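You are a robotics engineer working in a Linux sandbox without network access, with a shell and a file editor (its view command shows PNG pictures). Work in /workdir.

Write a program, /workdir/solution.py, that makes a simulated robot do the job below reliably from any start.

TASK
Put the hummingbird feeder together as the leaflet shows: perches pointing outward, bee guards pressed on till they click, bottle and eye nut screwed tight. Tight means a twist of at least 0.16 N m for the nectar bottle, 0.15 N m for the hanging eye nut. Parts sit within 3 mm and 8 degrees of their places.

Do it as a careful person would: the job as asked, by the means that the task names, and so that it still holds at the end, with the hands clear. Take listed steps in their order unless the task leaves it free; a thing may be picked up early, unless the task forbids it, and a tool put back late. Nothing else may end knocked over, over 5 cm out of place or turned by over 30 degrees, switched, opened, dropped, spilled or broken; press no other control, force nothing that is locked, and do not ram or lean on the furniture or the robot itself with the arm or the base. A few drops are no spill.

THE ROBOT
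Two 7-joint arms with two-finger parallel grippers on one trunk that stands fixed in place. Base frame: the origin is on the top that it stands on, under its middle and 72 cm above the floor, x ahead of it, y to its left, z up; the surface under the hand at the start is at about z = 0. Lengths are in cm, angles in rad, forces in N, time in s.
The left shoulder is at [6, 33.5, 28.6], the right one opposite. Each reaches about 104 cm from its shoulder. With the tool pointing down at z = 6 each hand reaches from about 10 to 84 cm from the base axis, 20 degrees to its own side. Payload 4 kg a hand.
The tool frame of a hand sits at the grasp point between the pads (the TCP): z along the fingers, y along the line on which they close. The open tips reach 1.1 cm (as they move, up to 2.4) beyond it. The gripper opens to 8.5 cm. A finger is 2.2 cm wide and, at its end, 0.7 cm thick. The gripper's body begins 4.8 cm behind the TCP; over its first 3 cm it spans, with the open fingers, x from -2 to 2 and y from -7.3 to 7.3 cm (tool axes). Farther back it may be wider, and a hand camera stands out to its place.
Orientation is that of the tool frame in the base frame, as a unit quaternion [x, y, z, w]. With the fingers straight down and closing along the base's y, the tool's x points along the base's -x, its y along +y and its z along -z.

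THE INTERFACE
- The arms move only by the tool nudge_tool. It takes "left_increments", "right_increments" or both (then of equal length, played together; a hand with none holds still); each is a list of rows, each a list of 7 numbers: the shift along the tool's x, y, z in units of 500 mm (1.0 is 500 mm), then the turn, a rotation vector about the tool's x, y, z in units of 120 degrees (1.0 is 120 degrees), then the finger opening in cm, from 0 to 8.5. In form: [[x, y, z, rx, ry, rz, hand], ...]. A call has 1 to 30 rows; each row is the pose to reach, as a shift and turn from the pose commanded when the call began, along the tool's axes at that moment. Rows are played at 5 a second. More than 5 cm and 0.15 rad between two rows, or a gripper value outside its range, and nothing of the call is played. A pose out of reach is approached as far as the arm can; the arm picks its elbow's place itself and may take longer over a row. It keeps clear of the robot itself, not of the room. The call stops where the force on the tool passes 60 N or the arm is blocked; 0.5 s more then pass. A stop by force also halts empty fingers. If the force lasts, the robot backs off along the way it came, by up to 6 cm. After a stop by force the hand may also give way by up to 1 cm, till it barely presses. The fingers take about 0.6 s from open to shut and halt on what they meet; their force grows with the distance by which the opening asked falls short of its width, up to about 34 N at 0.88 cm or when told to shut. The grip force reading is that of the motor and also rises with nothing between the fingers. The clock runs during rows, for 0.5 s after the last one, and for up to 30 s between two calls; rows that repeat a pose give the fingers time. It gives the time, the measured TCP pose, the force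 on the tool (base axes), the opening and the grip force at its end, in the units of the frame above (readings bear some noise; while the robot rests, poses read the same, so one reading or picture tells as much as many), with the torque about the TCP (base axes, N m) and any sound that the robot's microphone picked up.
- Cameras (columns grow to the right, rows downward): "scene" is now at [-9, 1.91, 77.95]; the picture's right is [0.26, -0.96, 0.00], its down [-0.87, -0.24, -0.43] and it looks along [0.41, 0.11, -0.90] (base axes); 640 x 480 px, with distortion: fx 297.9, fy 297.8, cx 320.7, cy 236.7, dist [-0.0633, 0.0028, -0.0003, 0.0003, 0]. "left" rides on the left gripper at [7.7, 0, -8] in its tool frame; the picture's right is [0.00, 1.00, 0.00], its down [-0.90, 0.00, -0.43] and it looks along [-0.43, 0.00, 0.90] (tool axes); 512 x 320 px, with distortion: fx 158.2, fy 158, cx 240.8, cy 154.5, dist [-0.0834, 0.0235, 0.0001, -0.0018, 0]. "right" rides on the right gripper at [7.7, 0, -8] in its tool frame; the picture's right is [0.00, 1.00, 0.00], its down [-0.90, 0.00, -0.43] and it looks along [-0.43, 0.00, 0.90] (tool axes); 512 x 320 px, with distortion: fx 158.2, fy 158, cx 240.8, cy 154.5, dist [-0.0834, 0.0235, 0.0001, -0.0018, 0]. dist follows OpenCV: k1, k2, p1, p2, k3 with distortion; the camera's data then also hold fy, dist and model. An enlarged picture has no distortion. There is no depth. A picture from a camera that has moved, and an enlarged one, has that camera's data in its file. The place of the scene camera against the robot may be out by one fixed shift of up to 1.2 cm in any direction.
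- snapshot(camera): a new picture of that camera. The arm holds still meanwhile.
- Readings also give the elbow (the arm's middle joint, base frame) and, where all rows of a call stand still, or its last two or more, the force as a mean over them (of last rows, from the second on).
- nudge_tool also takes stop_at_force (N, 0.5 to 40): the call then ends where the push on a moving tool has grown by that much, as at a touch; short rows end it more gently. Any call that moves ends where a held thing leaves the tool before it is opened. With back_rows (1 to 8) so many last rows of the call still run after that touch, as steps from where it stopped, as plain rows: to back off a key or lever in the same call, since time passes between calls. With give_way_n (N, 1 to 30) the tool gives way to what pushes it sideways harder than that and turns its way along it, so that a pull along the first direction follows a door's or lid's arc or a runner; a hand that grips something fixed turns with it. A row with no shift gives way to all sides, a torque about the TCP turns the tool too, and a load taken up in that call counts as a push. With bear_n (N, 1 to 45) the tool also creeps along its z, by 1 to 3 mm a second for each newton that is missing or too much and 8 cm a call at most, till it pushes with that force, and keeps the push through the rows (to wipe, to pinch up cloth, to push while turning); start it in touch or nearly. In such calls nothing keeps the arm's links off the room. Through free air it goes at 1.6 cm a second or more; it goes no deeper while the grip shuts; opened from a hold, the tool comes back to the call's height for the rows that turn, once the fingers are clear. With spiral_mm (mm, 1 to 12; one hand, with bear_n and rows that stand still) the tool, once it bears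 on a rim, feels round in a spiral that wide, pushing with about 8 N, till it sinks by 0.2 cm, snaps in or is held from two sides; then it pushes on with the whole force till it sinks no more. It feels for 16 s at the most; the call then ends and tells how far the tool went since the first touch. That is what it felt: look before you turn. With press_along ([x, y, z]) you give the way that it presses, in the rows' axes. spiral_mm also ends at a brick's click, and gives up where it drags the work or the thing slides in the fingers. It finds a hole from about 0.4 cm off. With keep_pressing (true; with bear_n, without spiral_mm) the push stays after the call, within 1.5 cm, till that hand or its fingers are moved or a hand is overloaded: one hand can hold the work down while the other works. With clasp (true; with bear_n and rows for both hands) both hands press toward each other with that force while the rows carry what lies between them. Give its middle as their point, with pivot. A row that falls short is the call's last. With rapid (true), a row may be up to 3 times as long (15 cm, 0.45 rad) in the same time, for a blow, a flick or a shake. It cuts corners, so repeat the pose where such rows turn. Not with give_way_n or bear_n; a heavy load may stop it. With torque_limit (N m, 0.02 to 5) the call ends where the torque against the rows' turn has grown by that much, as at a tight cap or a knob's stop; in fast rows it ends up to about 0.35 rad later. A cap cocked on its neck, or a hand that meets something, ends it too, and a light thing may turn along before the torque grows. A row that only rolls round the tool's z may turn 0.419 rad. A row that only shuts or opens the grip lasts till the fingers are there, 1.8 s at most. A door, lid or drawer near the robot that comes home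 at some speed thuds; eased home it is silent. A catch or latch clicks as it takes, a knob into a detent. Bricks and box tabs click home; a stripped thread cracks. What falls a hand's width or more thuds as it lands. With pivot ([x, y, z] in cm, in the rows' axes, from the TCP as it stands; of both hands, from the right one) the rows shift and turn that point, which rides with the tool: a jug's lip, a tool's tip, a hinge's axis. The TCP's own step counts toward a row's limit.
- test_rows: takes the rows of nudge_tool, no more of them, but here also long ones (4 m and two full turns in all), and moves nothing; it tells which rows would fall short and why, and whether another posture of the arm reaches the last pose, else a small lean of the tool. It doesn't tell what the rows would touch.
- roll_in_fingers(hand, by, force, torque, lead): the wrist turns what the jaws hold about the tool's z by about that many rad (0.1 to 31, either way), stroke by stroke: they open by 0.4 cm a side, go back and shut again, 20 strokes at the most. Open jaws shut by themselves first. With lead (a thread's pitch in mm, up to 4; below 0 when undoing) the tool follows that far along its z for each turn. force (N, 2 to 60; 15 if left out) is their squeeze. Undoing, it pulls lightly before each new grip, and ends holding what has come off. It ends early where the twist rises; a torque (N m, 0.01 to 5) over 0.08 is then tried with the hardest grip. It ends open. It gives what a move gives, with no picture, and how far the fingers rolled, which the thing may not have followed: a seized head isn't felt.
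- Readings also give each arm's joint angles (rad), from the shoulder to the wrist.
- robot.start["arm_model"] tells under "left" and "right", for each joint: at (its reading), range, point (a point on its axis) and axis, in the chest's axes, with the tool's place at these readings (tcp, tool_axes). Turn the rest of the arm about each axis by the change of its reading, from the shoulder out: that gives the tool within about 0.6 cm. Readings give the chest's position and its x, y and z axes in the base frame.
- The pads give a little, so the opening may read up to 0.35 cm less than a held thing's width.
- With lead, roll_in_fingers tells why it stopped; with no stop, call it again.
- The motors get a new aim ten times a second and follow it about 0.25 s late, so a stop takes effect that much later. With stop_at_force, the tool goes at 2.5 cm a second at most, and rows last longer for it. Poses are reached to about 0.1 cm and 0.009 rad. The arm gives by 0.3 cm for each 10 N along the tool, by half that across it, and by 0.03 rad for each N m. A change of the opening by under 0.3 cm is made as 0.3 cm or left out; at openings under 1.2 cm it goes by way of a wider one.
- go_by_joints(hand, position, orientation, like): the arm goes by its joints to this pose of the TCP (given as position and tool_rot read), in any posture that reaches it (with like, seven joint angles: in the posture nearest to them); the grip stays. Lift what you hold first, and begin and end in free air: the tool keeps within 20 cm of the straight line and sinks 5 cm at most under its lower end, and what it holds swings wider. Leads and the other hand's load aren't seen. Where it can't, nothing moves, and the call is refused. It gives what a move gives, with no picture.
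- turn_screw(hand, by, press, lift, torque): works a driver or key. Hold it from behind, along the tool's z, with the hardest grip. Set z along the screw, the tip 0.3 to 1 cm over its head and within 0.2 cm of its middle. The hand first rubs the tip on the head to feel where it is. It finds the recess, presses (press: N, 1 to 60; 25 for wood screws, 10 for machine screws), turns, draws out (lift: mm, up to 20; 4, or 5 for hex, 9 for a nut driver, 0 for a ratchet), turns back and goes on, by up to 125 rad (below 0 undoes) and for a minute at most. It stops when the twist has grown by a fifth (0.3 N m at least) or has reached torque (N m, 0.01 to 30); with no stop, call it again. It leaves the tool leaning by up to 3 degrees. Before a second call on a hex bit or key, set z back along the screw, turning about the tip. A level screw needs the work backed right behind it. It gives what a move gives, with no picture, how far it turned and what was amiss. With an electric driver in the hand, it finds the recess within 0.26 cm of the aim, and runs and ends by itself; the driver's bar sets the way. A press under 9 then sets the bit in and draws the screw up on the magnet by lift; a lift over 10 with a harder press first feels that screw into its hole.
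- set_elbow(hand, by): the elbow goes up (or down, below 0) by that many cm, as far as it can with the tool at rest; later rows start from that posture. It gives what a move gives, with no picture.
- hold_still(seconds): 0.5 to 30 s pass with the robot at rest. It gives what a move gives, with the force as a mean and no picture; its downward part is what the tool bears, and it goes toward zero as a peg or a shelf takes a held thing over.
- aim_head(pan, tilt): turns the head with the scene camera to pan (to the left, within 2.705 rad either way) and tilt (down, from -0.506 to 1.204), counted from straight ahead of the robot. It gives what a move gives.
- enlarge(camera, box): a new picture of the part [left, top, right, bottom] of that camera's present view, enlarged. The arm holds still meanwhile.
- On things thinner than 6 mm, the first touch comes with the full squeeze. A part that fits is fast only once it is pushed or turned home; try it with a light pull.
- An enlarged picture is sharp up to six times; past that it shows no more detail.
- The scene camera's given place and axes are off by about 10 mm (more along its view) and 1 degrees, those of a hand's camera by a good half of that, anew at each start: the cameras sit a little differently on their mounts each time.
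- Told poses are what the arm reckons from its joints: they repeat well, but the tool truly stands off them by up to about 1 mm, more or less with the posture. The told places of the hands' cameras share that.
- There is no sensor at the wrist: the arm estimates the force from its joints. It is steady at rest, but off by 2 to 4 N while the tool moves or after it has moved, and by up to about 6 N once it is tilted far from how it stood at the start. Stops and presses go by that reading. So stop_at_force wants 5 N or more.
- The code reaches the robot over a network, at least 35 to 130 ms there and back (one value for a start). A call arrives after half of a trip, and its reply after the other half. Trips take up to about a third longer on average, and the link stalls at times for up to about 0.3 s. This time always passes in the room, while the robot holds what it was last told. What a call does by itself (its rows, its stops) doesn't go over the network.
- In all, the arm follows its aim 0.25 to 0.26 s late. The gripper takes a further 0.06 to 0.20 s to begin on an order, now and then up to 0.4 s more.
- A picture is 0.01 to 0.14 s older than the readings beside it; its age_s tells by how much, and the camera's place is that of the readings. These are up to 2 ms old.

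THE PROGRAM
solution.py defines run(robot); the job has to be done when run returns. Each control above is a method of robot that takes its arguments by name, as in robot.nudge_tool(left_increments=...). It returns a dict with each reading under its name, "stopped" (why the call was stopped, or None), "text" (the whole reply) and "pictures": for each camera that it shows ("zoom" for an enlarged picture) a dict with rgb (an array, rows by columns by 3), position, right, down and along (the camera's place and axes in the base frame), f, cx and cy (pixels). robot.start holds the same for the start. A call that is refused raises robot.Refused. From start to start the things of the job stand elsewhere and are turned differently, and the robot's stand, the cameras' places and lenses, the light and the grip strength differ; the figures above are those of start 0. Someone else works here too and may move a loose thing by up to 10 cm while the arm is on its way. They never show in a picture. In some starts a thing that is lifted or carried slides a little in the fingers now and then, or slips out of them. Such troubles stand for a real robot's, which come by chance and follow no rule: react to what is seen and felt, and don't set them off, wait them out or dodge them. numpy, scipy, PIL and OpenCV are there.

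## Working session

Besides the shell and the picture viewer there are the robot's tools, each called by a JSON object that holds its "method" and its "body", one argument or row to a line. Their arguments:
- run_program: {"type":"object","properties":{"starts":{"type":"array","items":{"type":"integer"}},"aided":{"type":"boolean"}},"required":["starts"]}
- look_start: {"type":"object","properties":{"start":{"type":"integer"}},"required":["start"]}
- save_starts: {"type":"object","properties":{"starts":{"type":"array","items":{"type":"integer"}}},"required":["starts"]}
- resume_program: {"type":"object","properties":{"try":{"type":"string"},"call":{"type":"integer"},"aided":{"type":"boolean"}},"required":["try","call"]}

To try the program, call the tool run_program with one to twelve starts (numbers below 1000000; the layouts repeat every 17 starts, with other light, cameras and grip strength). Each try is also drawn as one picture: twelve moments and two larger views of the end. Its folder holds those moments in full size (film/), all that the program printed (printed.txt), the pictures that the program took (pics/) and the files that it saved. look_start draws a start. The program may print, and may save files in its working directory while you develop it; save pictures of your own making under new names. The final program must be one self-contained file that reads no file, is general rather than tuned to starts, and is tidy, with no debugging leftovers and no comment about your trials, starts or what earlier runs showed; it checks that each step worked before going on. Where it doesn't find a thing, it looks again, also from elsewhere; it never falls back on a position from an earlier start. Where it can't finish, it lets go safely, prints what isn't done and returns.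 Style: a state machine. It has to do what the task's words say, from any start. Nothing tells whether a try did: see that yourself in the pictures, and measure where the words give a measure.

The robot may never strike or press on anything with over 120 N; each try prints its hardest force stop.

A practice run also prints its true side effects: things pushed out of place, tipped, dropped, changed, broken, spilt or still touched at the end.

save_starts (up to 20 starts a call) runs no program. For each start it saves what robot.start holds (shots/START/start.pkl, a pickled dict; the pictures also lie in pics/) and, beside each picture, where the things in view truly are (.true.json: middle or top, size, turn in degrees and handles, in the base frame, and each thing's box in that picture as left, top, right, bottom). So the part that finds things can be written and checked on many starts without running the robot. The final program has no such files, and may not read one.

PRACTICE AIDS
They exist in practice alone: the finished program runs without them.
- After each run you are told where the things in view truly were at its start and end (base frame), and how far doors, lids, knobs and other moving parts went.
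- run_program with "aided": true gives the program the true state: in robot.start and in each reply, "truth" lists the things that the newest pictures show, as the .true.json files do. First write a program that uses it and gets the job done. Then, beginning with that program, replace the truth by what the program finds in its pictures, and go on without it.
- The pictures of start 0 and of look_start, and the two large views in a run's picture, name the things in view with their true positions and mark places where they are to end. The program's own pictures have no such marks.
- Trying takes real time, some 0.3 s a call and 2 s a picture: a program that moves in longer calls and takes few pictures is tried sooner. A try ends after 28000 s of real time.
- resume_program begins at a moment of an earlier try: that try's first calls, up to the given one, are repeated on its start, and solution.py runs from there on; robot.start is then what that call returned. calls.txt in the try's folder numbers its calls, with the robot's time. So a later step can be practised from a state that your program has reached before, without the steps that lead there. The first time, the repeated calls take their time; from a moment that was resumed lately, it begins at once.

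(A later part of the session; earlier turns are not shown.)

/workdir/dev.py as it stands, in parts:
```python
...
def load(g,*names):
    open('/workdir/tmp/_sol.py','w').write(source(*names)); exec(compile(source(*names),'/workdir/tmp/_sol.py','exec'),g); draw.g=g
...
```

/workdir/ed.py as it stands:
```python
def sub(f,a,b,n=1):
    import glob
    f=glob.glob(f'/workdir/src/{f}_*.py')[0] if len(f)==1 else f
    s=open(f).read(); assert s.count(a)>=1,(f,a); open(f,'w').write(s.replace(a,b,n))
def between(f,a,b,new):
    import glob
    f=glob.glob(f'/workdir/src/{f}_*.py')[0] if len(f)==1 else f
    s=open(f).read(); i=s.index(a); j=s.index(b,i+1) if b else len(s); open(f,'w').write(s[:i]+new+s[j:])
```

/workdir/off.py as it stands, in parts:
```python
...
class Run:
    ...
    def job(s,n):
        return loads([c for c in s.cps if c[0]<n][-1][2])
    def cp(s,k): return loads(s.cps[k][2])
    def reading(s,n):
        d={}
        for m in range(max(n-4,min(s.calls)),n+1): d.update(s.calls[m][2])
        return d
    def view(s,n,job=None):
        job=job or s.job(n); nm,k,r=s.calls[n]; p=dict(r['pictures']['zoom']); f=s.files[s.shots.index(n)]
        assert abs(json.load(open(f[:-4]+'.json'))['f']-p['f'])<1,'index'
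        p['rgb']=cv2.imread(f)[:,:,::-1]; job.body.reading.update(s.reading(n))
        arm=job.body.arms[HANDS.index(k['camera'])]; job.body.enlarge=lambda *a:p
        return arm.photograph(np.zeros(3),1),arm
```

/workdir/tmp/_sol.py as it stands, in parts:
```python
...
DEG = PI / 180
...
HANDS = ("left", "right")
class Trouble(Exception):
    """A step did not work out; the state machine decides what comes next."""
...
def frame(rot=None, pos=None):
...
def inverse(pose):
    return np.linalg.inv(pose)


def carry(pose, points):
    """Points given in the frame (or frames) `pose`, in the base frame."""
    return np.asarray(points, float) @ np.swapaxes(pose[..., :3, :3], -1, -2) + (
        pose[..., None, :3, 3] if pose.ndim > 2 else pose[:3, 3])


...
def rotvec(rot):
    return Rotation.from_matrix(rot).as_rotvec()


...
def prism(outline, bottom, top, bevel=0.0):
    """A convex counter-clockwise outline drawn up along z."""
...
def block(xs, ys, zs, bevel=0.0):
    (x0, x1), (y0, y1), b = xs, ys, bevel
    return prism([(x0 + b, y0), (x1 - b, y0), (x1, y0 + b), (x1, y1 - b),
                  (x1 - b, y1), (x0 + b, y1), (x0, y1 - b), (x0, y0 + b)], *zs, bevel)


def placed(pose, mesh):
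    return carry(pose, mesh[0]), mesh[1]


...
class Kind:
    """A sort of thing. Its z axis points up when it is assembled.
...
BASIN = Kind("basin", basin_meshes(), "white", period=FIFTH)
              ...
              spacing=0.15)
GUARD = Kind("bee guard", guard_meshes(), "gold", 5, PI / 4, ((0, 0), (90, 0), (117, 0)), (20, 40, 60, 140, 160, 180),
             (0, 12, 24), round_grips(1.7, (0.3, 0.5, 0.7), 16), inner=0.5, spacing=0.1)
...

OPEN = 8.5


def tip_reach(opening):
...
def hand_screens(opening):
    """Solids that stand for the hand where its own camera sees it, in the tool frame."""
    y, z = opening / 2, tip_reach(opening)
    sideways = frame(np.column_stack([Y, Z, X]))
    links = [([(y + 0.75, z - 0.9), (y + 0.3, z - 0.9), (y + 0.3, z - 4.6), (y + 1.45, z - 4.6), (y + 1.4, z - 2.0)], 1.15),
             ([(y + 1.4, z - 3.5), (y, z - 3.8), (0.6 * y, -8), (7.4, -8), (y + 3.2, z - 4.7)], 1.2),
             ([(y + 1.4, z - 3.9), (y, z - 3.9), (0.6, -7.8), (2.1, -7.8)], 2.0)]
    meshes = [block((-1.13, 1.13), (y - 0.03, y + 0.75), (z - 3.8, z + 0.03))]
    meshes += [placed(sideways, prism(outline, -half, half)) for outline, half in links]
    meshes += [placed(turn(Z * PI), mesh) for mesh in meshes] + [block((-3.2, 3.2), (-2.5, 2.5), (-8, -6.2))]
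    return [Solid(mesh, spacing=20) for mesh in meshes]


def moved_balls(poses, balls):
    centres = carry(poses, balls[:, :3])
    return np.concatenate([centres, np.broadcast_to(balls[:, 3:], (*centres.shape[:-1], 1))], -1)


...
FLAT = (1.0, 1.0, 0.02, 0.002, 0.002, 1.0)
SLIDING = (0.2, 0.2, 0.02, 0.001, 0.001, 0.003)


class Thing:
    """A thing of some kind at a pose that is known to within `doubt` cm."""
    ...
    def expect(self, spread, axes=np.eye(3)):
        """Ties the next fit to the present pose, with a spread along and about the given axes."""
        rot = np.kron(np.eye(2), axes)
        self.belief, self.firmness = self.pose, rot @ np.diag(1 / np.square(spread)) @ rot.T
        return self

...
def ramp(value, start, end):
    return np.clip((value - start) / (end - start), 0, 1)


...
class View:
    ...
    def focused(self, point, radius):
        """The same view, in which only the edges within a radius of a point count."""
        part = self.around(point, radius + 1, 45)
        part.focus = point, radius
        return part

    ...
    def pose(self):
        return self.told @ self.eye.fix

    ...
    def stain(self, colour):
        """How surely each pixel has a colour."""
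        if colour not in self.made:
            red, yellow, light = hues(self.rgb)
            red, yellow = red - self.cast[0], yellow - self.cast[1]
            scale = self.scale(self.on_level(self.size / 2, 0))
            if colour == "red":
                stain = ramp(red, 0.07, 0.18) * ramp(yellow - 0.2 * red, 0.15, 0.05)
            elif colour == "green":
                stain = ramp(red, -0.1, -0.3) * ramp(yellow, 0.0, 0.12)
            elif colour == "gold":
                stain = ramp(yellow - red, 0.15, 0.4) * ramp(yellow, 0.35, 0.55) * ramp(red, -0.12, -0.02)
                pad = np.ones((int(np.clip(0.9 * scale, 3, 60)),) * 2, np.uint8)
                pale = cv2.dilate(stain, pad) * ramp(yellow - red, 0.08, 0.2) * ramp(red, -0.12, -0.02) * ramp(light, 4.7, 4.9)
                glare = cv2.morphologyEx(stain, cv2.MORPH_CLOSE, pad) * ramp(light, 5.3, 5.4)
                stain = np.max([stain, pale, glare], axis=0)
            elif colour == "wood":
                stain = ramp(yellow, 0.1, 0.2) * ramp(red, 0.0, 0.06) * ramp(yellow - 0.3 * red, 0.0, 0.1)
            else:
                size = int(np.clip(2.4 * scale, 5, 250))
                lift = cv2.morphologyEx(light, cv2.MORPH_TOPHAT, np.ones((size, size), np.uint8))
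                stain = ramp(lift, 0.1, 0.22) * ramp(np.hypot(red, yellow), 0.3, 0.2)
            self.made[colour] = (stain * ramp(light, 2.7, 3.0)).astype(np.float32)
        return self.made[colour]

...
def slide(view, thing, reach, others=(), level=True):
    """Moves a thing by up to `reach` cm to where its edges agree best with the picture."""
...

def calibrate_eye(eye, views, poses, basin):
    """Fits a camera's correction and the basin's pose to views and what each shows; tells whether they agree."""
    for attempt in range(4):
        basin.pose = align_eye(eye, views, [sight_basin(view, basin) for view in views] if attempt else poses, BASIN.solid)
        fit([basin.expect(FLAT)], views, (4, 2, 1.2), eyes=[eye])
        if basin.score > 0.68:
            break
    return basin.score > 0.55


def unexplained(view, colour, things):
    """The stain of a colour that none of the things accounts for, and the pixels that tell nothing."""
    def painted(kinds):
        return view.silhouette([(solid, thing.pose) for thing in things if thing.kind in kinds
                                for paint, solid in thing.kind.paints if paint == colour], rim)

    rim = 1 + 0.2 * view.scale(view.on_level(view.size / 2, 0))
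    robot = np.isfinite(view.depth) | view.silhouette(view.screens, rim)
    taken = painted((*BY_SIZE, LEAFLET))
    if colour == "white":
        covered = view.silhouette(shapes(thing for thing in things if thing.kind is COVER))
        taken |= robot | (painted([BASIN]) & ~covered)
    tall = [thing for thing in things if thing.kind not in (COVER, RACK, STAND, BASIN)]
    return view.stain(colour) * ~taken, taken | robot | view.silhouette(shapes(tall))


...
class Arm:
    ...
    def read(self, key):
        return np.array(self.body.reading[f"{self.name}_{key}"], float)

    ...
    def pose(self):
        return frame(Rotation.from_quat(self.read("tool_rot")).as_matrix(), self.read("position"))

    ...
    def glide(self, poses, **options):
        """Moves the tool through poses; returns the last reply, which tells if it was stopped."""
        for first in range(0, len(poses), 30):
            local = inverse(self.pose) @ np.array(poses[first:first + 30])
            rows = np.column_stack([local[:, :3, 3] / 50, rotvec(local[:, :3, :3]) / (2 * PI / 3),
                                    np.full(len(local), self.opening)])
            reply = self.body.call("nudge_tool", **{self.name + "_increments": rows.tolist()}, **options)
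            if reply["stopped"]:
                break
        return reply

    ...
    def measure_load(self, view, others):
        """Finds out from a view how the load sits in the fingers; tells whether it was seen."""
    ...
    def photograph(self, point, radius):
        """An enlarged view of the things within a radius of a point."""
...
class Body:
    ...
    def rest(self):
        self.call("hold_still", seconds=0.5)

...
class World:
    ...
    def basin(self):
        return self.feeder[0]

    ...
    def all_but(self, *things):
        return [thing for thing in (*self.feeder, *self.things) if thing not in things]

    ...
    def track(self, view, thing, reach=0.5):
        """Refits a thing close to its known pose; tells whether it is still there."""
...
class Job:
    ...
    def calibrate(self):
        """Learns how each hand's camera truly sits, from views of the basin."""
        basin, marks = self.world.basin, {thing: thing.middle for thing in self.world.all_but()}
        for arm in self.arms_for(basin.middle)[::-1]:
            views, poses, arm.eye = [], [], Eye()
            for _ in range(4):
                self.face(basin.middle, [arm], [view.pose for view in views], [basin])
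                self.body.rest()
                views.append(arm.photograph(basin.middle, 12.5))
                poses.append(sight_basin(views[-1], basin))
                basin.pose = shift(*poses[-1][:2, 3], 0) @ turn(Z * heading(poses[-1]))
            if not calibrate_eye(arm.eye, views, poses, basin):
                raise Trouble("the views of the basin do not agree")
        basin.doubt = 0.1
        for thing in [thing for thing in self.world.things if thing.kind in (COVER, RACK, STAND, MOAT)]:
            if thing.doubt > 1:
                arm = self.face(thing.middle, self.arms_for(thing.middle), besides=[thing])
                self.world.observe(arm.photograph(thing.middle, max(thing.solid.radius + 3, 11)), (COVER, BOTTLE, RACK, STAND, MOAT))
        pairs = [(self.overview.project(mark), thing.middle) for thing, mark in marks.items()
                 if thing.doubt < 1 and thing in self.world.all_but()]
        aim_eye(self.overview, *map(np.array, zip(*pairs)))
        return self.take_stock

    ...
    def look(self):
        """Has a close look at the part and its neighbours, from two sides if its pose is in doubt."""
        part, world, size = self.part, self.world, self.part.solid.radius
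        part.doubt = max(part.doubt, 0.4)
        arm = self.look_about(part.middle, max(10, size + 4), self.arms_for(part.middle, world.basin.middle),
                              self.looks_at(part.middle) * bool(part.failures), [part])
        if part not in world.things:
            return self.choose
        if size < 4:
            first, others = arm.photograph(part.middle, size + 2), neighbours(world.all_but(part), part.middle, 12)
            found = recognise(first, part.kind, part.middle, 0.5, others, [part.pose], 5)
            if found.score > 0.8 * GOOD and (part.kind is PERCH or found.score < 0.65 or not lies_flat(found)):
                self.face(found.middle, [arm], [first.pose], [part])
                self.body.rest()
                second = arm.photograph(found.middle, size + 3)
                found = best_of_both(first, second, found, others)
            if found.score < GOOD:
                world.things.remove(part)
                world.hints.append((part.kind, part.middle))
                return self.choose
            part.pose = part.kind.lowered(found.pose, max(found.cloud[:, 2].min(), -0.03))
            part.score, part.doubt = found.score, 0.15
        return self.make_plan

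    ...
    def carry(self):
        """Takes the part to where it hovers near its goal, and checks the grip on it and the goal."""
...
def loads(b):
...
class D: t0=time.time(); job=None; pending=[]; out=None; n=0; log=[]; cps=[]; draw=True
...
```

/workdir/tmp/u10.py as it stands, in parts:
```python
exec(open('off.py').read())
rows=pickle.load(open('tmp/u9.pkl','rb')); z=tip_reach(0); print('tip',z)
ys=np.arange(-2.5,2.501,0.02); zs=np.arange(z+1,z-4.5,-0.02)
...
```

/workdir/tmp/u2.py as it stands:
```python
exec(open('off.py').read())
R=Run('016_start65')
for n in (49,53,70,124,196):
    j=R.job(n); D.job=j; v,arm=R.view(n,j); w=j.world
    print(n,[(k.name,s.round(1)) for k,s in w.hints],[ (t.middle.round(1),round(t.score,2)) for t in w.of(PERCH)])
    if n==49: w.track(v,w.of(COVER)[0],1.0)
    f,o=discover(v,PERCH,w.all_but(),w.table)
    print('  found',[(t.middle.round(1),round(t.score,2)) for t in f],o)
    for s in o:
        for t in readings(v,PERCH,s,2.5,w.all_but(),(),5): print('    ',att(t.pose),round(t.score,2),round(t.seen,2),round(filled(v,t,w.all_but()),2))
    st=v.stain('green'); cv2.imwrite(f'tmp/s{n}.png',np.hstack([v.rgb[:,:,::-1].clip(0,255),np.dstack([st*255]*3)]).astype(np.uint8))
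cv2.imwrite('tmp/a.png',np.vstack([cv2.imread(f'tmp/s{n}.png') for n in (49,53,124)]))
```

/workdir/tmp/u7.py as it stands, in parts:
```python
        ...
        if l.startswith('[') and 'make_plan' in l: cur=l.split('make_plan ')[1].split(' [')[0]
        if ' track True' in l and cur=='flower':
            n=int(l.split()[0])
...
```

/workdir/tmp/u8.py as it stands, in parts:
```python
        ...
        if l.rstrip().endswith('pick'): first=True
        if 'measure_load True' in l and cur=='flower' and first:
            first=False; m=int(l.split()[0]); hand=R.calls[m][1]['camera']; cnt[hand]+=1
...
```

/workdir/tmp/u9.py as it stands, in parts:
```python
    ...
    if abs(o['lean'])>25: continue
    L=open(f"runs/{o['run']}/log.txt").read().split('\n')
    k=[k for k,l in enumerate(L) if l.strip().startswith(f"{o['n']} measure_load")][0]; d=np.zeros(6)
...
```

View /workdir/tmp/a.png

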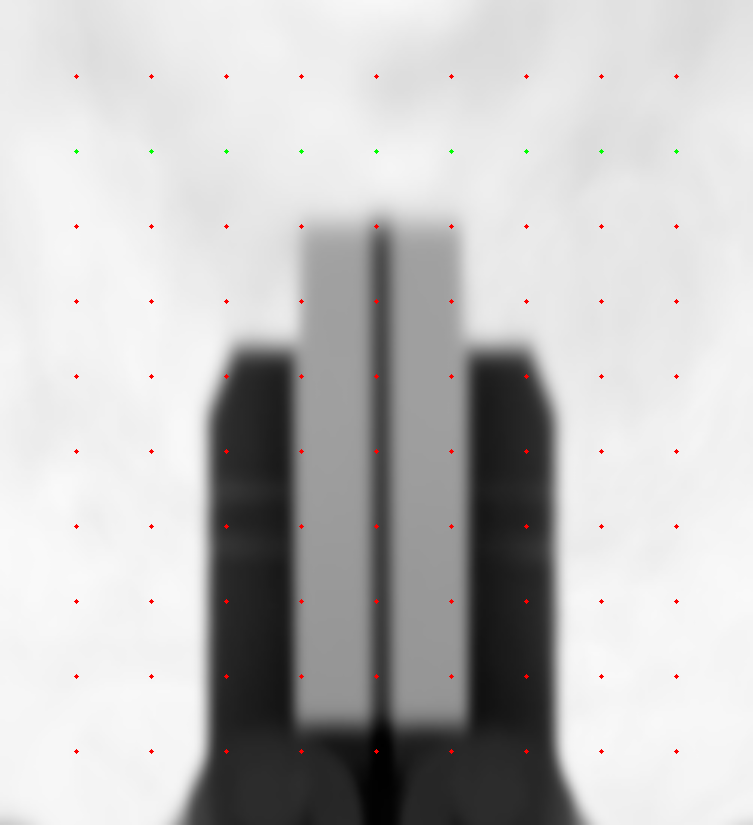

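```bash
cd /workdir && cat > tmp/e1.py <<'E'
exec(open('ed.py').read())
sub('d','''def moved_balls(poses, balls):''','''def fingertip_meshes():
    """The faces of the shut fingers that are turned to their own camera, in the tool frame."""
    links = [(-1.15, -1.7), (1.15, -1.7), (1.15, 0.72), (1.0, 1.15), (-1.0, 1.15), (-1.15, 0.72)]
    return [block((1.09, 1.1), (-0.56, 0.56), (-1.38, 2.0)), placed(SIDEWAYS, prism(links, 1.08, 1.09))]


FINGERTIPS = Kind("finger tips", fingertip_meshes(), inner=0.5, spacing=1.0)


def moved_balls(poses, balls):''')
sub('d','''    sideways = frame(np.column_stack([Y, Z, X]))
''','')
sub('d','placed(sideways,','placed(SIDEWAYS,')
sub('d','OPEN = 8.5\n','OPEN = 8.5\nSIDEWAYS = frame(np.column_stack([Y, Z, X]))\n')
sub('e','''SLIDING = (0.2, 0.2, 0.02, 0.001, 0.001, 0.003)
''','''SLIDING = (0.2, 0.2, 0.02, 0.001, 0.001, 0.003)
FIXED = (0.005, 0.005, 0.005, 0.02, 0.02, 0.02)
''')
sub('f','''def unexplained(view, colour, things):''','''def refine_eye(eye, views, basin, close_up, tool):
    """Makes a camera's correction hold at the fingers as well as at the basin, given a close-up of the shut fingers."""
    tips, anchor, before = Thing(FINGERTIPS, tool).expect(FIXED), Thing(BASIN, basin.pose), eye.fix
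    close_up = close_up.focused(carry(tool, (1.1, 0, 1.0)), 2.2)
    close_up.screens = []
    slide(close_up, tips, 0.45, level=False)
    fit([anchor, tips], [close_up, *(view.focused(basin.middle, 10) for view in views)], (3, 2, 1.5), eyes=[eye])
    if tips.score > 0.45 and anchor.score > 0.9 * basin.score:
        basin.pose = anchor.pose
    else:
        eye.fix = before


def unexplained(view, colour, things):''')
sub('j','''                raise Trouble("the views of the basin do not agree")
''','''                raise Trouble("the views of the basin do not agree")
            arm.grip(0)
            self.body.rest()
            refine_eye(arm.eye, views, basin, arm.photograph(arm.pose[:3, 3], 4), arm.pose)
            arm.grip(OPEN)
''')
E
python tmp/e1.py; cat > tmp/u11.py <<'E'
exec(open('off.py').read())
import re
rows=pickle.load(open('tmp/u9.pkl','rb')); seen=set()
sel=sys.argv[1:]
def e6(e): return np.r_[e.fix[:3,3],rotvec(e.fix[:3,:3])/DEG]
for o in rows:
    if o[0] not in sel or o[:2] in seen: continue
    seen.add(o[:2]); run=('015' if int(o[0])<63 else '016')+'_start'+o[0]; R=Run(run)
    k=[k for k,c in enumerate(R.cps) if c[1]=='take_stock'][0]; j=R.cp(k); D.job=j
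    n0=max(c[0] for c in R.cps[:k] if c[1]=='calibrate')
    ms=[m for m in R.shots if m>n0 and R.calls[m][1]['camera'][0]==o[1]][:4]
    views=[R.view(m,j)[0] for m in ms]; cu,arm=R.view(o[2],j); tool=cu.screens[0][1]; basin=j.world.basin
    fit([basin.expect(FLAT)],views,(2,1.2)); s0=basin.score; a=e6(arm.eye); old=arm.eye.fix.copy(); B=basin.pose.copy()
    fit_=fit
    def fit(th,*a,**k): fit_(th,*a,**k); D.sc=[t.score for t in th]
    refine_eye(arm.eye,views,basin,cu,tool); fit=fit_; new=arm.eye.fix.copy()
    print(*o[:2],a,'->',e6(arm.eye),'s',round(s0,2),np.array(D.sc),'basin',basin.pose[:2,3]-B[:2,3])
    # redo pick -> held
    L=open(R.dir+'/log.txt').read().split('\n'); cur=''; tr=None; res={0:[],1:[]}
    for l in L:
        if l.startswith('[') and 'make_plan' in l: cur=l.split('make_plan ')[1].split(' [')[0]
        if ' track True' in l: tr=int(l.split()[0])
        if 'measure_load True' in l and tr and cur in('flower','bee guard'):
            m=int(l.split()[0]); t0,tr=tr,None
            if R.calls[m][1]['camera'][0]!=o[1] or len(res[0])>=6: continue
            for q,fx in enumerate((old,new)):
                jj=R.job(t0); D.job=jj; D.out=io.StringIO(); a_=jj.body.arms[HANDS.index(R.calls[m][1]['camera'])]; a_.eye.fix=fx
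                v,_=R.view(t0,jj); part=jj.part; jj.world.track(v,part)
                kk=[c for c in R.cps if c[0]<m][-1]; j2=loads(kk[2]); a2=j2.body.arms[jj.body.arms.index(a_)]; a2.eye.fix=fx; D.job=j2
                grip=[n for n in range(t0,m) if R.calls[n][0]=='nudge_tool' and list(R.calls[n][1].values())[0][-1][6]==0][0]
                j2.body.reading.update(R.reading(grip)); a2.hold=inverse(a2.pose)@part.pose; h=a2.hold.copy()
                v,_=R.view(m,j2); a2.measure_load(v,j2.world.all_but()); res[q].append((a2.hold-h)[:3,3]); D.out=sys.stdout
    if res[0]: print('      ',len(res[0]),np.median(res[0],0),'->',np.median(res[1],0))
E
(OMP_NUM_THREADS=1 python tmp/u11.py 76 71 72 52 > tmp/o1.txt 2>&1 &  OMP_NUM_THREADS=1 python tmp/u11.py 74 67 69 60 51 > tmp/o2.txt 2>&1; wait); cat tmp/o1.txt tmp/o2.txt
```

```text
52 r [-0.02 -0.18  0.22 -0.26  0.3   0.42] -> [-0.02 -0.18  0.22 -0.26  0.3   0.42] s 0.76 [0.74 0.02] basin [0. 0.]
       5 [0.15 0.08 0.04] -> [0.15 0.08 0.04]
52 l [ 0.69  0.25  0.2  -0.88 -0.21 -0.09] -> [ 0.51  0.27  0.2  -0.82  0.11  0.25] s 0.62 [0.67 0.67] basin [0.01 0.01]
       5 [-0.16  0.17 -0.  ] -> [-0.16  0.13 -0.  ]
71 r [-0.36  0.15  0.61  0.28  0.33  0.2 ] -> [-0.36  0.15  0.61  0.28  0.33  0.2 ] s 0.69 [0.69 0.  ] basin [0. 0.]
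       6 [-0.07  0.15 -0.04] -> [-0.07  0.15 -0.04]
72 r [ 0.02 -0.36  1.2   0.17 -0.02  0.37] -> [ 0.02 -0.36  1.2   0.17 -0.02  0.37] s 0.73 [0.73 0.01] basin [0. 0.]
       6 [-0.12 -0.03 -0.02] -> [-0.12 -0.03 -0.02]
76 l [ 0.33 -0.05  0.89  0.53  0.16  0.27] -> [ 0.42 -0.17  0.91  0.26 -0.08  0.36] s 0.72 [0.72 0.82] basin [0. 0.]
       5 [-0.13 -0.03 -0.01] -> [-0.12 -0.02  0.02]
76 r [-0.25 -0.45 -1.66  0.18  0.34 -0.17] -> [-0.25 -0.45 -1.66  0.18  0.34 -0.17] s 0.68 [0.66 0.  ] basin [0. 0.]
       6 [-0.23  0.22  0.09] -> [-0.23  0.22  0.09]
51 r [ 0.22 -0.22 -0.47  0.72  0.64  0.23] -> [ 0.17 -0.27 -0.46  0.63  0.74  0.34] s 0.72 [0.72 0.63] basin [0. 0.]
       5 [-0.11  0.09 -0.06] -> [-0.11  0.08 -0.06]
51 l [-0.16  0.9   0.36 -0.13 -0.58  0.28] -> [-0.16  0.9   0.36 -0.13 -0.58  0.28] s 0.69 [0.7  0.02] basin [0. 0.]
       5 [ 0.08 -0.22 -0.  ] -> [ 0.08 -0.22 -0.  ]
60 r [ 0.4   0.12  1.02 -0.28  0.33 -0.6 ] -> [ 0.4   0.12  1.02 -0.28  0.33 -0.6 ] s 0.76 [0.75 0.  ] basin [0. 0.]
       6 [-0.15  0.09 -0.03] -> [-0.15  0.09 -0.03]
67 l [-0.14  0.19 -0.15 -0.11  0.07 -0.41] -> [-0.14  0.19 -0.15 -0.11  0.07 -0.41] s 0.76 [0.76 0.  ] basin [0. 0.]
       4 [-0.13  0.11 -0.01] -> [-0.13  0.11 -0.01]
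67 r [-0.1  -0.18  0.88  0.47  0.47  0.2 ] -> [-0.1  -0.18  0.88  0.47  0.47  0.2 ] s 0.75 [0.73 0.  ] basin [0. 0.]
       5 [0.15 0.11 0.04] -> [0.15 0.11 0.04]
69 r [ 0.16  0.06 -0.4   0.16  0.08  0.35] -> [ 0.16  0.06 -0.4   0.16  0.08  0.35] s 0.76 [0.75 0.02] basin [0. 0.]
       6 [ 0.05 -0.06  0.  ] -> [ 0.05 -0.06  0.  ]
69 l [-0.15 -0.14 -0.01 -0.66 -0.01 -0.31] -> [-0.15 -0.14 -0.01 -0.66 -0.01 -0.31] s 0.66 [0.65 0.  ] basin [0. 0.]
       4 [-0.08  0.26  0.02] -> [-0.08  0.26  0.02]
74 r [-0.34 -0.43  1.41  0.01  0.37  1.01] -> [-0.34 -0.43  1.41  0.01  0.37  1.01] s 0.66 [0.65 0.03] basin [0. 0.]
       6 [ 0.11 -0.04  0.06] -> [ 0.11 -0.04  0.06]
74 l [ 0.51  0.53  1.36  0.24  0.45 -0.22] -> [ 0.51  0.53  1.36  0.24  0.45 -0.22] s 0.74 [0.75 0.01] basin [0. 0.]
       3 [ 0.03 -0.06  0.01] -> [ 0.03 -0.06  0.01]
```

```bash
cd /workdir && sed -i 's/tool=cu.screens\[0\]\[1\]; basin=j.world.basin/tool=shift(0,0,100)@cu.screens[0][1]; cu.told=shift(0,0,100)@cu.told; basin=j.world.basin/' tmp/u11.py && (OMP_NUM_THREADS=1 python tmp/u11.py 76 71 72 52 > tmp/o1.txt 2>&1 &  OMP_NUM_THREADS=1 python tmp/u11.py 74 67 69 60 51 > tmp/o2.txt 2>&1; wait); cat tmp/o1.txt tmp/o2.txt
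```

```text
52 r [-0.02 -0.18  0.22 -0.26  0.3   0.42] -> [-0.13  0.07  0.26  0.33  0.53  0.59] s 0.76 [0.75 0.85] basin [-0.  0.]
       5 [0.15 0.08 0.04] -> [0.1  0.06 0.03]
52 l [ 0.69  0.25  0.2  -0.88 -0.21 -0.09] -> [ 0.54  0.25  0.21 -0.86  0.    0.46] s 0.62 [0.64 0.71] basin [0.01 0.  ]
       5 [-0.16  0.17 -0.  ] -> [-0.16  0.13  0.  ]
71 r [-0.36  0.15  0.61  0.28  0.33  0.2 ] -> [-0.58  0.08  0.62  0.11  0.91 -0.  ] s 0.69 [0.68 0.85] basin [ 0.   -0.01]
       6 [-0.07  0.15 -0.04] -> [-0.06  0.11 -0.04]
72 r [ 0.02 -0.36  1.2   0.17 -0.02  0.37] -> [ 0.05 -0.36  1.22  0.19 -0.08  0.35] s 0.73 [0.73 0.89] basin [ 0. -0.]
       6 [-0.12 -0.03 -0.02] -> [-0.12 -0.02 -0.01]
76 l [ 0.33 -0.05  0.89  0.53  0.16  0.27] -> [ 0.42 -0.17  0.91  0.26 -0.08  0.36] s 0.72 [0.72 0.82] basin [0. 0.]
       5 [-0.13 -0.03 -0.01] -> [-0.12 -0.02  0.02]
76 r [-0.25 -0.45 -1.66  0.18  0.34 -0.17] -> [-0.5  -0.54 -1.64  0.01  0.9  -0.31] s 0.68 [0.67 0.87] basin [-0. -0.]
       6 [-0.23  0.22  0.09] -> [-0.22  0.19  0.08]
51 r [ 0.22 -0.22 -0.47  0.72  0.64  0.23] -> [ 0.18 -0.22 -0.47  0.72  0.71  0.38] s 0.72 [0.72 0.61] basin [0. 0.]
       5 [-0.11  0.09 -0.06] -> [-0.11  0.08 -0.05]
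51 l [-0.16  0.9   0.36 -0.13 -0.58  0.28] -> [ 0.05  0.96  0.39  0.04 -0.87 -0.41] s 0.69 [0.69 0.8 ] basin [ 0. -0.]
       5 [ 0.08 -0.22 -0.  ] -> [ 0.07 -0.18 -0.01]
60 r [ 0.4   0.12  1.02 -0.28  0.33 -0.6 ] -> [ 0.28  0.01  1.04 -0.49  0.54 -0.33] s 0.76 [0.75 0.84] basin [-0.    0.01]
       6 [-0.15  0.09 -0.03] -> [-0.14  0.06 -0.01]
67 l [-0.14  0.19 -0.15 -0.11  0.07 -0.41] -> [-0.25  0.11 -0.14 -0.27  0.25 -0.2 ] s 0.76 [0.76 0.86] basin [ 0.01 -0.  ]
       4 [-0.13  0.11 -0.01] -> [-0.11  0.08  0.  ]
67 r [-0.1  -0.18  0.88  0.47  0.47  0.2 ] -> [-0.18  0.07  0.89  1.01  0.67  0.2 ] s 0.75 [0.73 0.87] basin [0. 0.]
       5 [0.15 0.11 0.04] -> [0.12 0.09 0.02]
69 r [ 0.16  0.06 -0.4   0.16  0.08  0.35] -> [ 0.2   0.19 -0.37  0.46 -0.01  0.33] s 0.76 [0.75 0.81] basin [-0. -0.]
       6 [ 0.05 -0.06  0.  ] -> [ 0.03 -0.01  0.  ]
69 l [-0.15 -0.14 -0.01 -0.66 -0.01 -0.31] -> [-0.31 -0.01  0.02 -0.34  0.25  0.19] s 0.66 [0.66 0.9 ] basin [-0.  0.]
       4 [-0.08  0.26  0.02] -> [-0.1   0.22  0.01]
74 r [-0.34 -0.43  1.41  0.01  0.37  1.01] -> [-0.33 -0.21  1.44  0.53  0.37  0.93] s 0.66 [0.65 0.85] basin [-0. -0.]
       6 [ 0.11 -0.04  0.06] -> [ 0.07 -0.04  0.06]
74 l [ 0.51  0.53  1.36  0.24  0.45 -0.22] -> [ 0.53  0.51  1.37  0.2   0.41 -0.2 ] s 0.74 [0.74 0.81] basin [0. 0.]
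       3 [ 0.03 -0.06  0.01] -> [ 0.03 -0.06  0.01]
```

```bash
cd /workdir && cat > tmp/e2.py <<'E'
exec(open('ed.py').read())
sub('d','''    links = [(-1.15, -1.7), (1.15, -1.7), (1.15, 0.72), (1.0, 1.15), (-1.0, 1.15), (-1.15, 0.72)]
    return [block((1.09, 1.1), (-0.56, 0.56), (-1.38, 2.0)), placed(SIDEWAYS, prism(links, 1.08, 1.09))]''',
'''    links = [(-1.18, -1.7), (1.18, -1.7), (1.18, 0.84), (1.03, 1.27), (-1.03, 1.27), (-1.18, 0.84)]
    return [block((1.09, 1.1), (-0.56, 0.56), (-1.3, 2.11)), placed(SIDEWAYS, prism(links, 1.08, 1.09))]''')
sub('e','''            if colour == "red":
                stain = ramp(red, 0.07''','''            pad = np.ones((int(np.clip(0.9 * scale, 3, 60)),) * 2, np.uint8)
            if colour == "red":
                stain = ramp(red, 0.07''')
sub('e','''                pad = np.ones((int(np.clip(0.9 * scale, 3, 60)),) * 2, np.uint8)
                pale''','''                pale''')
sub('e','''                stain = ramp(red, -0.1, -0.3) * ramp(yellow, 0.0, 0.12)
''','''                stain = ramp(red, -0.1, -0.3) * ramp(yellow, 0.0, 0.12)
                on_red = cv2.dilate(self.stain("red") * ramp(red, 0.5, 0.7), pad, iterations=2)
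                stain = np.maximum(stain, on_red * cv2.dilate(stain, pad, iterations=3) * ramp(yellow, 0.12, 0.25))
''')
E
python tmp/e2.py; OMP_NUM_THREADS=1 python tmp/u2.py
```

```text
49 [('rack', array([ 27.7, -68. ,   0.8])), ('stand', array([ 27.7, -68. ,   0.8])), ('cover', array([ 11.9, -34.8,   0.8])), ('cover', array([ 21.7, -32.1,   0.8])), ('cover', array([ 27.8, -27.3,   0.8])), ('rack', array([ 35.2, -46. ,   0.8])), ('rack', array([ 27. , -67.9,   0.8])), ('stand', array([ 27. , -67.9,   0.8])), ('ant moat', array([35.7, 34. ,  0.8])), ('ant moat', array([16.8,  8.6,  0.8])), ('ant moat', array([19. , 37.6,  0.8])), ('ant moat', array([45.9,  4.5,  0.8])), ('flower', array([17.8, 37.6,  0.8])), ('flower', array([17.6,  8.9,  0.8])), ('flower', array([35.6, 33.6,  0.8])), ('flower', array([51.5,  5.5,  0.8])), ('perch', array([42.4, 16.7,  0.8])), ('eye nut', array([ 41.3, -63.4,   0.8])), ('eye nut', array([31.8,  0.6,  0.8])), ('eye nut', array([ 47.1, -49.5,   0.8])), ('bee guard', array([23.2, 31.4,  0.8])), ('bee guard', array([21. , 24.8,  0.8])), ('bee guard', array([ 36.3, -48.3,   0.8]))] [(array([35.5, 33.5,  0.6]), np.float64(0.77)), (array([19. , 37.5,  0.6]), np.float64(0.7)), (array([16.6,  8.6,  0.6]), np.float64(0.68)), (array([46.6,  5.1,  1.2]), np.float64(0.5))]
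   0 track True [-0.15 -0.62 -0.08 -0.95  0.03 -0.17] z -0.10 s 0.89
  found [(array([41.5, 15.8,  1. ]), np.float64(0.71))] []
53 [('rack', array([ 27.7, -68. ,   0.8])), ('stand', array([ 27.7, -68. ,   0.8])), ('cover', array([ 11.9, -34.8,   0.8])), ('cover', array([ 21.7, -32.1,   0.8])), ('cover', array([ 27.8, -27.3,   0.8])), ('rack', array([ 35.2, -46. ,   0.8])), ('rack', array([ 27. , -67.9,   0.8])), ('stand', array([ 27. , -67.9,   0.8])), ('ant moat', array([35.7, 34. ,  0.8])), ('ant moat', array([16.8,  8.6,  0.8])), ('ant moat', array([19. , 37.6,  0.8])), ('flower', array([17.8, 37.6,  0.8])), ('flower', array([17.6,  8.9,  0.8])), ('flower', array([35.6, 33.6,  0.8])), ('eye nut', array([ 41.3, -63.4,   0.8])), ('eye nut', array([31.8,  0.6,  0.8])), ('eye nut', array([ 47.1, -49.5,   0.8])), ('bee guard', array([23.2, 31.4,  0.8])), ('bee guard', array([ 36.3, -48.3,   0.8])), ('ant moat', array([45.4,  3. ,  0.8])), ('flower', array([45.1,  3. ,  0.8])), ('flower', array([52.9,  2.9,  0.8])), ('flower', array([17.4, 16.9,  0.8])), ('perch', array([45.4,  3. ,  0.8])), ('perch', array([41.5, 16.4,  0.8])), ('perch', array([48.4,  5. ,  0.8])), ('eye nut', array([20.2, 10.6,  0.8])), ('eye nut', array([20.7, 25. ,  0.8])), ('bee guard', array([20.2, 10.6,  0.8])), ('bee guard', array([20.4, 24.3,  0.8])), ('bee guard', array([20.1, 17.4,  0.8]))] [(array([35.5, 33.5,  0.6]), np.float64(0.77)), (array([19. , 37.5,  0.6]), np.float64(0.7)), (array([16.6,  8.6,  0.6]), np.float64(0.68))]
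  found [(array([41.6, 16. ,  0.7]), 0.84)] [array([47.24,  3.71,  0.8 ])]
70 [('rack', array([ 27.7, -68. ,   0.8])), ('stand', array([ 27.7, -68. ,   0.8])), ('cover', array([ 11.9, -34.8,   0.8])), ('cover', array([ 21.7, -32.1,   0.8])), ('cover', array([ 27.8, -27.3,   0.8])), ('rack', array([ 35.2, -46. ,   0.8])), ('rack', array([ 27. , -67.9,   0.8])), ('stand', array([ 27. , -67.9,   0.8])), ('ant moat', array([35.7, 34. ,  0.8])), ('ant moat', array([16.8,  8.6,  0.8])), ('ant moat', array([19. , 37.6,  0.8])), ('flower', array([17.8, 37.6,  0.8])), ('flower', array([17.6,  8.9,  0.8])), ('flower', array([35.6, 33.6,  0.8])), ('eye nut', array([ 41.3, -63.4,   0.8])), ('eye nut', array([31.8,  0.6,  0.8])), ('eye nut', array([ 47.1, -49.5,   0.8])), ('bee guard', array([23.2, 31.4,  0.8])), ('bee guard', array([ 36.3, -48.3,   0.8])), ('ant moat', array([45.4,  3. ,  0.8])), ('flower', array([45.1,  3. ,  0.8])), ('flower', array([52.9,  2.9,  0.8])), ('flower', array([17.4, 16.9,  0.8])), ('perch', array([45.4,  3. ,  0.8])), ('perch', array([41.5, 16.4,  0.8])), ('perch', array([48.4,  5. ,  0.8])), ('eye nut', array([20.2, 10.6,  0.8])), ('eye nut', array([20.7, 25. ,  0.8])), ('bee guard', array([20.2, 10.6,  0.8])), ('bee guard', array([20.4, 24.3,  0.8])), ('bee guard', array([20.1, 17.4,  0.8]))] [(array([35.5, 33.5,  0.6]), np.float64(0.77)), (array([19. , 37.5,  0.6]), np.float64(0.7)), (array([16.6,  8.6,  0.6]), np.float64(0.68))]
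  found [(array([32.7, -9.1,  3. ]), np.float64(0.65))] []
124 [('rack', array([ 27.7, -68. ,   0.8])), ('stand', array([ 27.7, -68. ,   0.8])), ('cover', array([ 11.9, -34.8,   0.8])), ('rack', array([ 35.2, -46. ,   0.8])), ('rack', array([ 27. , -67.9,   0.8])), ('stand', array([ 27. , -67.9,   0.8])), ('ant moat', array([35.7, 34. ,  0.8])), ('ant moat', array([16.8,  8.6,  0.8])), ('ant moat', array([19. , 37.6,  0.8])), ('flower', array([17.8, 37.6,  0.8])), ('flower', array([17.6,  8.9,  0.8])), ('flower', array([35.6, 33.6,  0.8])), ('eye nut', array([ 41.3, -63.4,   0.8])), ('eye nut', array([ 47.1, -49.5,   0.8])), ('bee guard', array([23.2, 31.4,  0.8])), ('bee guard', array([ 36.3, -48.3,   0.8])), ('flower', array([52.9,  2.9,  0.8])), ('flower', array([17.4, 16.9,  0.8])), ('eye nut', array([20.2, 10.6,  0.8])), ('eye nut', array([20.7, 25. ,  0.8])), ('bee guard', array([20.2, 10.6,  0.8])), ('bee guard', array([20.4, 24.3,  0.8])), ('bee guard', array([20.1, 17.4,  0.8])), ('rack', array([ 46.5, -18.7,   0.8])), ('stand', array([ 46.5, -18.7,   0.8])), ('flower', array([ 46.5, -18.7,   0.8])), ('flower', array([ 28.3, -24.7,   0.8])), ('eye nut', array([ 45.8, -19. ,   0.8])), ('rack', array([31.9, -0.2,  0.8])), ('stand', array([31.9, -0.2,  0.8])), ('ant moat', array([45.7,  3.8,  0.8])), ('eye nut', array([31.9, -0.2,  0.8])), ('eye nut', array([20.5, 10.8,  0.8])), ('bee guard', array([20.5, 10.8,  0.8]))] [(array([46.4,  4.7,  1.2]), 0.74), (array([35.5, 33.5,  0.6]), np.float64(0.77)), (array([19. , 37.5,  0.6]), np.float64(0.7)), (array([16.6,  8.6,  0.6]), np.float64(0.68))]
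  found [(array([32.4, -9.2,  3. ]), np.float64(0.8))] []
196 [('rack', array([ 27.7, -68. ,   0.8])), ('stand', array([ 27.7, -68. ,   0.8])), ('cover', array([ 11.9, -34.8,   0.8])), ('rack', array([ 35.2, -46. ,   0.8])), ('rack', array([ 27. , -67.9,   0.8])), ('stand', array([ 27. , -67.9,   0.8])), ('ant moat', array([35.7, 34. ,  0.8])), ('ant moat', array([16.8,  8.6,  0.8])), ('ant moat', array([19. , 37.6,  0.8])), ('flower', array([17.8, 37.6,  0.8])), ('flower', array([17.6,  8.9,  0.8])), ('flower', array([35.6, 33.6,  0.8])), ('eye nut', array([ 41.3, -63.4,   0.8])), ('eye nut', array([ 47.1, -49.5,   0.8])), ('bee guard', array([23.2, 31.4,  0.8])), ('bee guard', array([ 36.3, -48.3,   0.8])), ('flower', array([52.9,  2.9,  0.8])), ('flower', array([17.4, 16.9,  0.8])), ('eye nut', array([20.2, 10.6,  0.8])), ('eye nut', array([20.7, 25. ,  0.8])), ('bee guard', array([20.2, 10.6,  0.8])), ('bee guard', array([20.4, 24.3,  0.8])), ('bee guard', array([20.1, 17.4,  0.8])), ('rack', array([ 46.5, -18.7,   0.8])), ('stand', array([ 46.5, -18.7,   0.8])), ('flower', array([ 46.5, -18.7,   0.8])), ('flower', array([ 28.3, -24.7,   0.8])), ('eye nut', array([ 45.8, -19. ,   0.8])), ('rack', array([31.9, -0.2,  0.8])), ('stand', array([31.9, -0.2,  0.8])), ('ant moat', array([45.7,  3.8,  0.8])), ('eye nut', array([31.9, -0.2,  0.8])), ('eye nut', array([20.5, 10.8,  0.8])), ('bee guard', array([20.5, 10.8,  0.8])), ('eye nut', array([20.8, 24.3,  0.8])), ('bee guard', array([20.8, 24.3,  0.8]))] [(array([46.4,  4.7,  1.2]), 0.74), (array([35.5, 33.5,  0.6]), np.float64(0.77)), (array([19. , 37.5,  0.6]), np.float64(0.7)), (array([16.6,  8.6,  0.6]), np.float64(0.68))]
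  found [] [array([ 32.57, -12.37,   0.8 ])]
```

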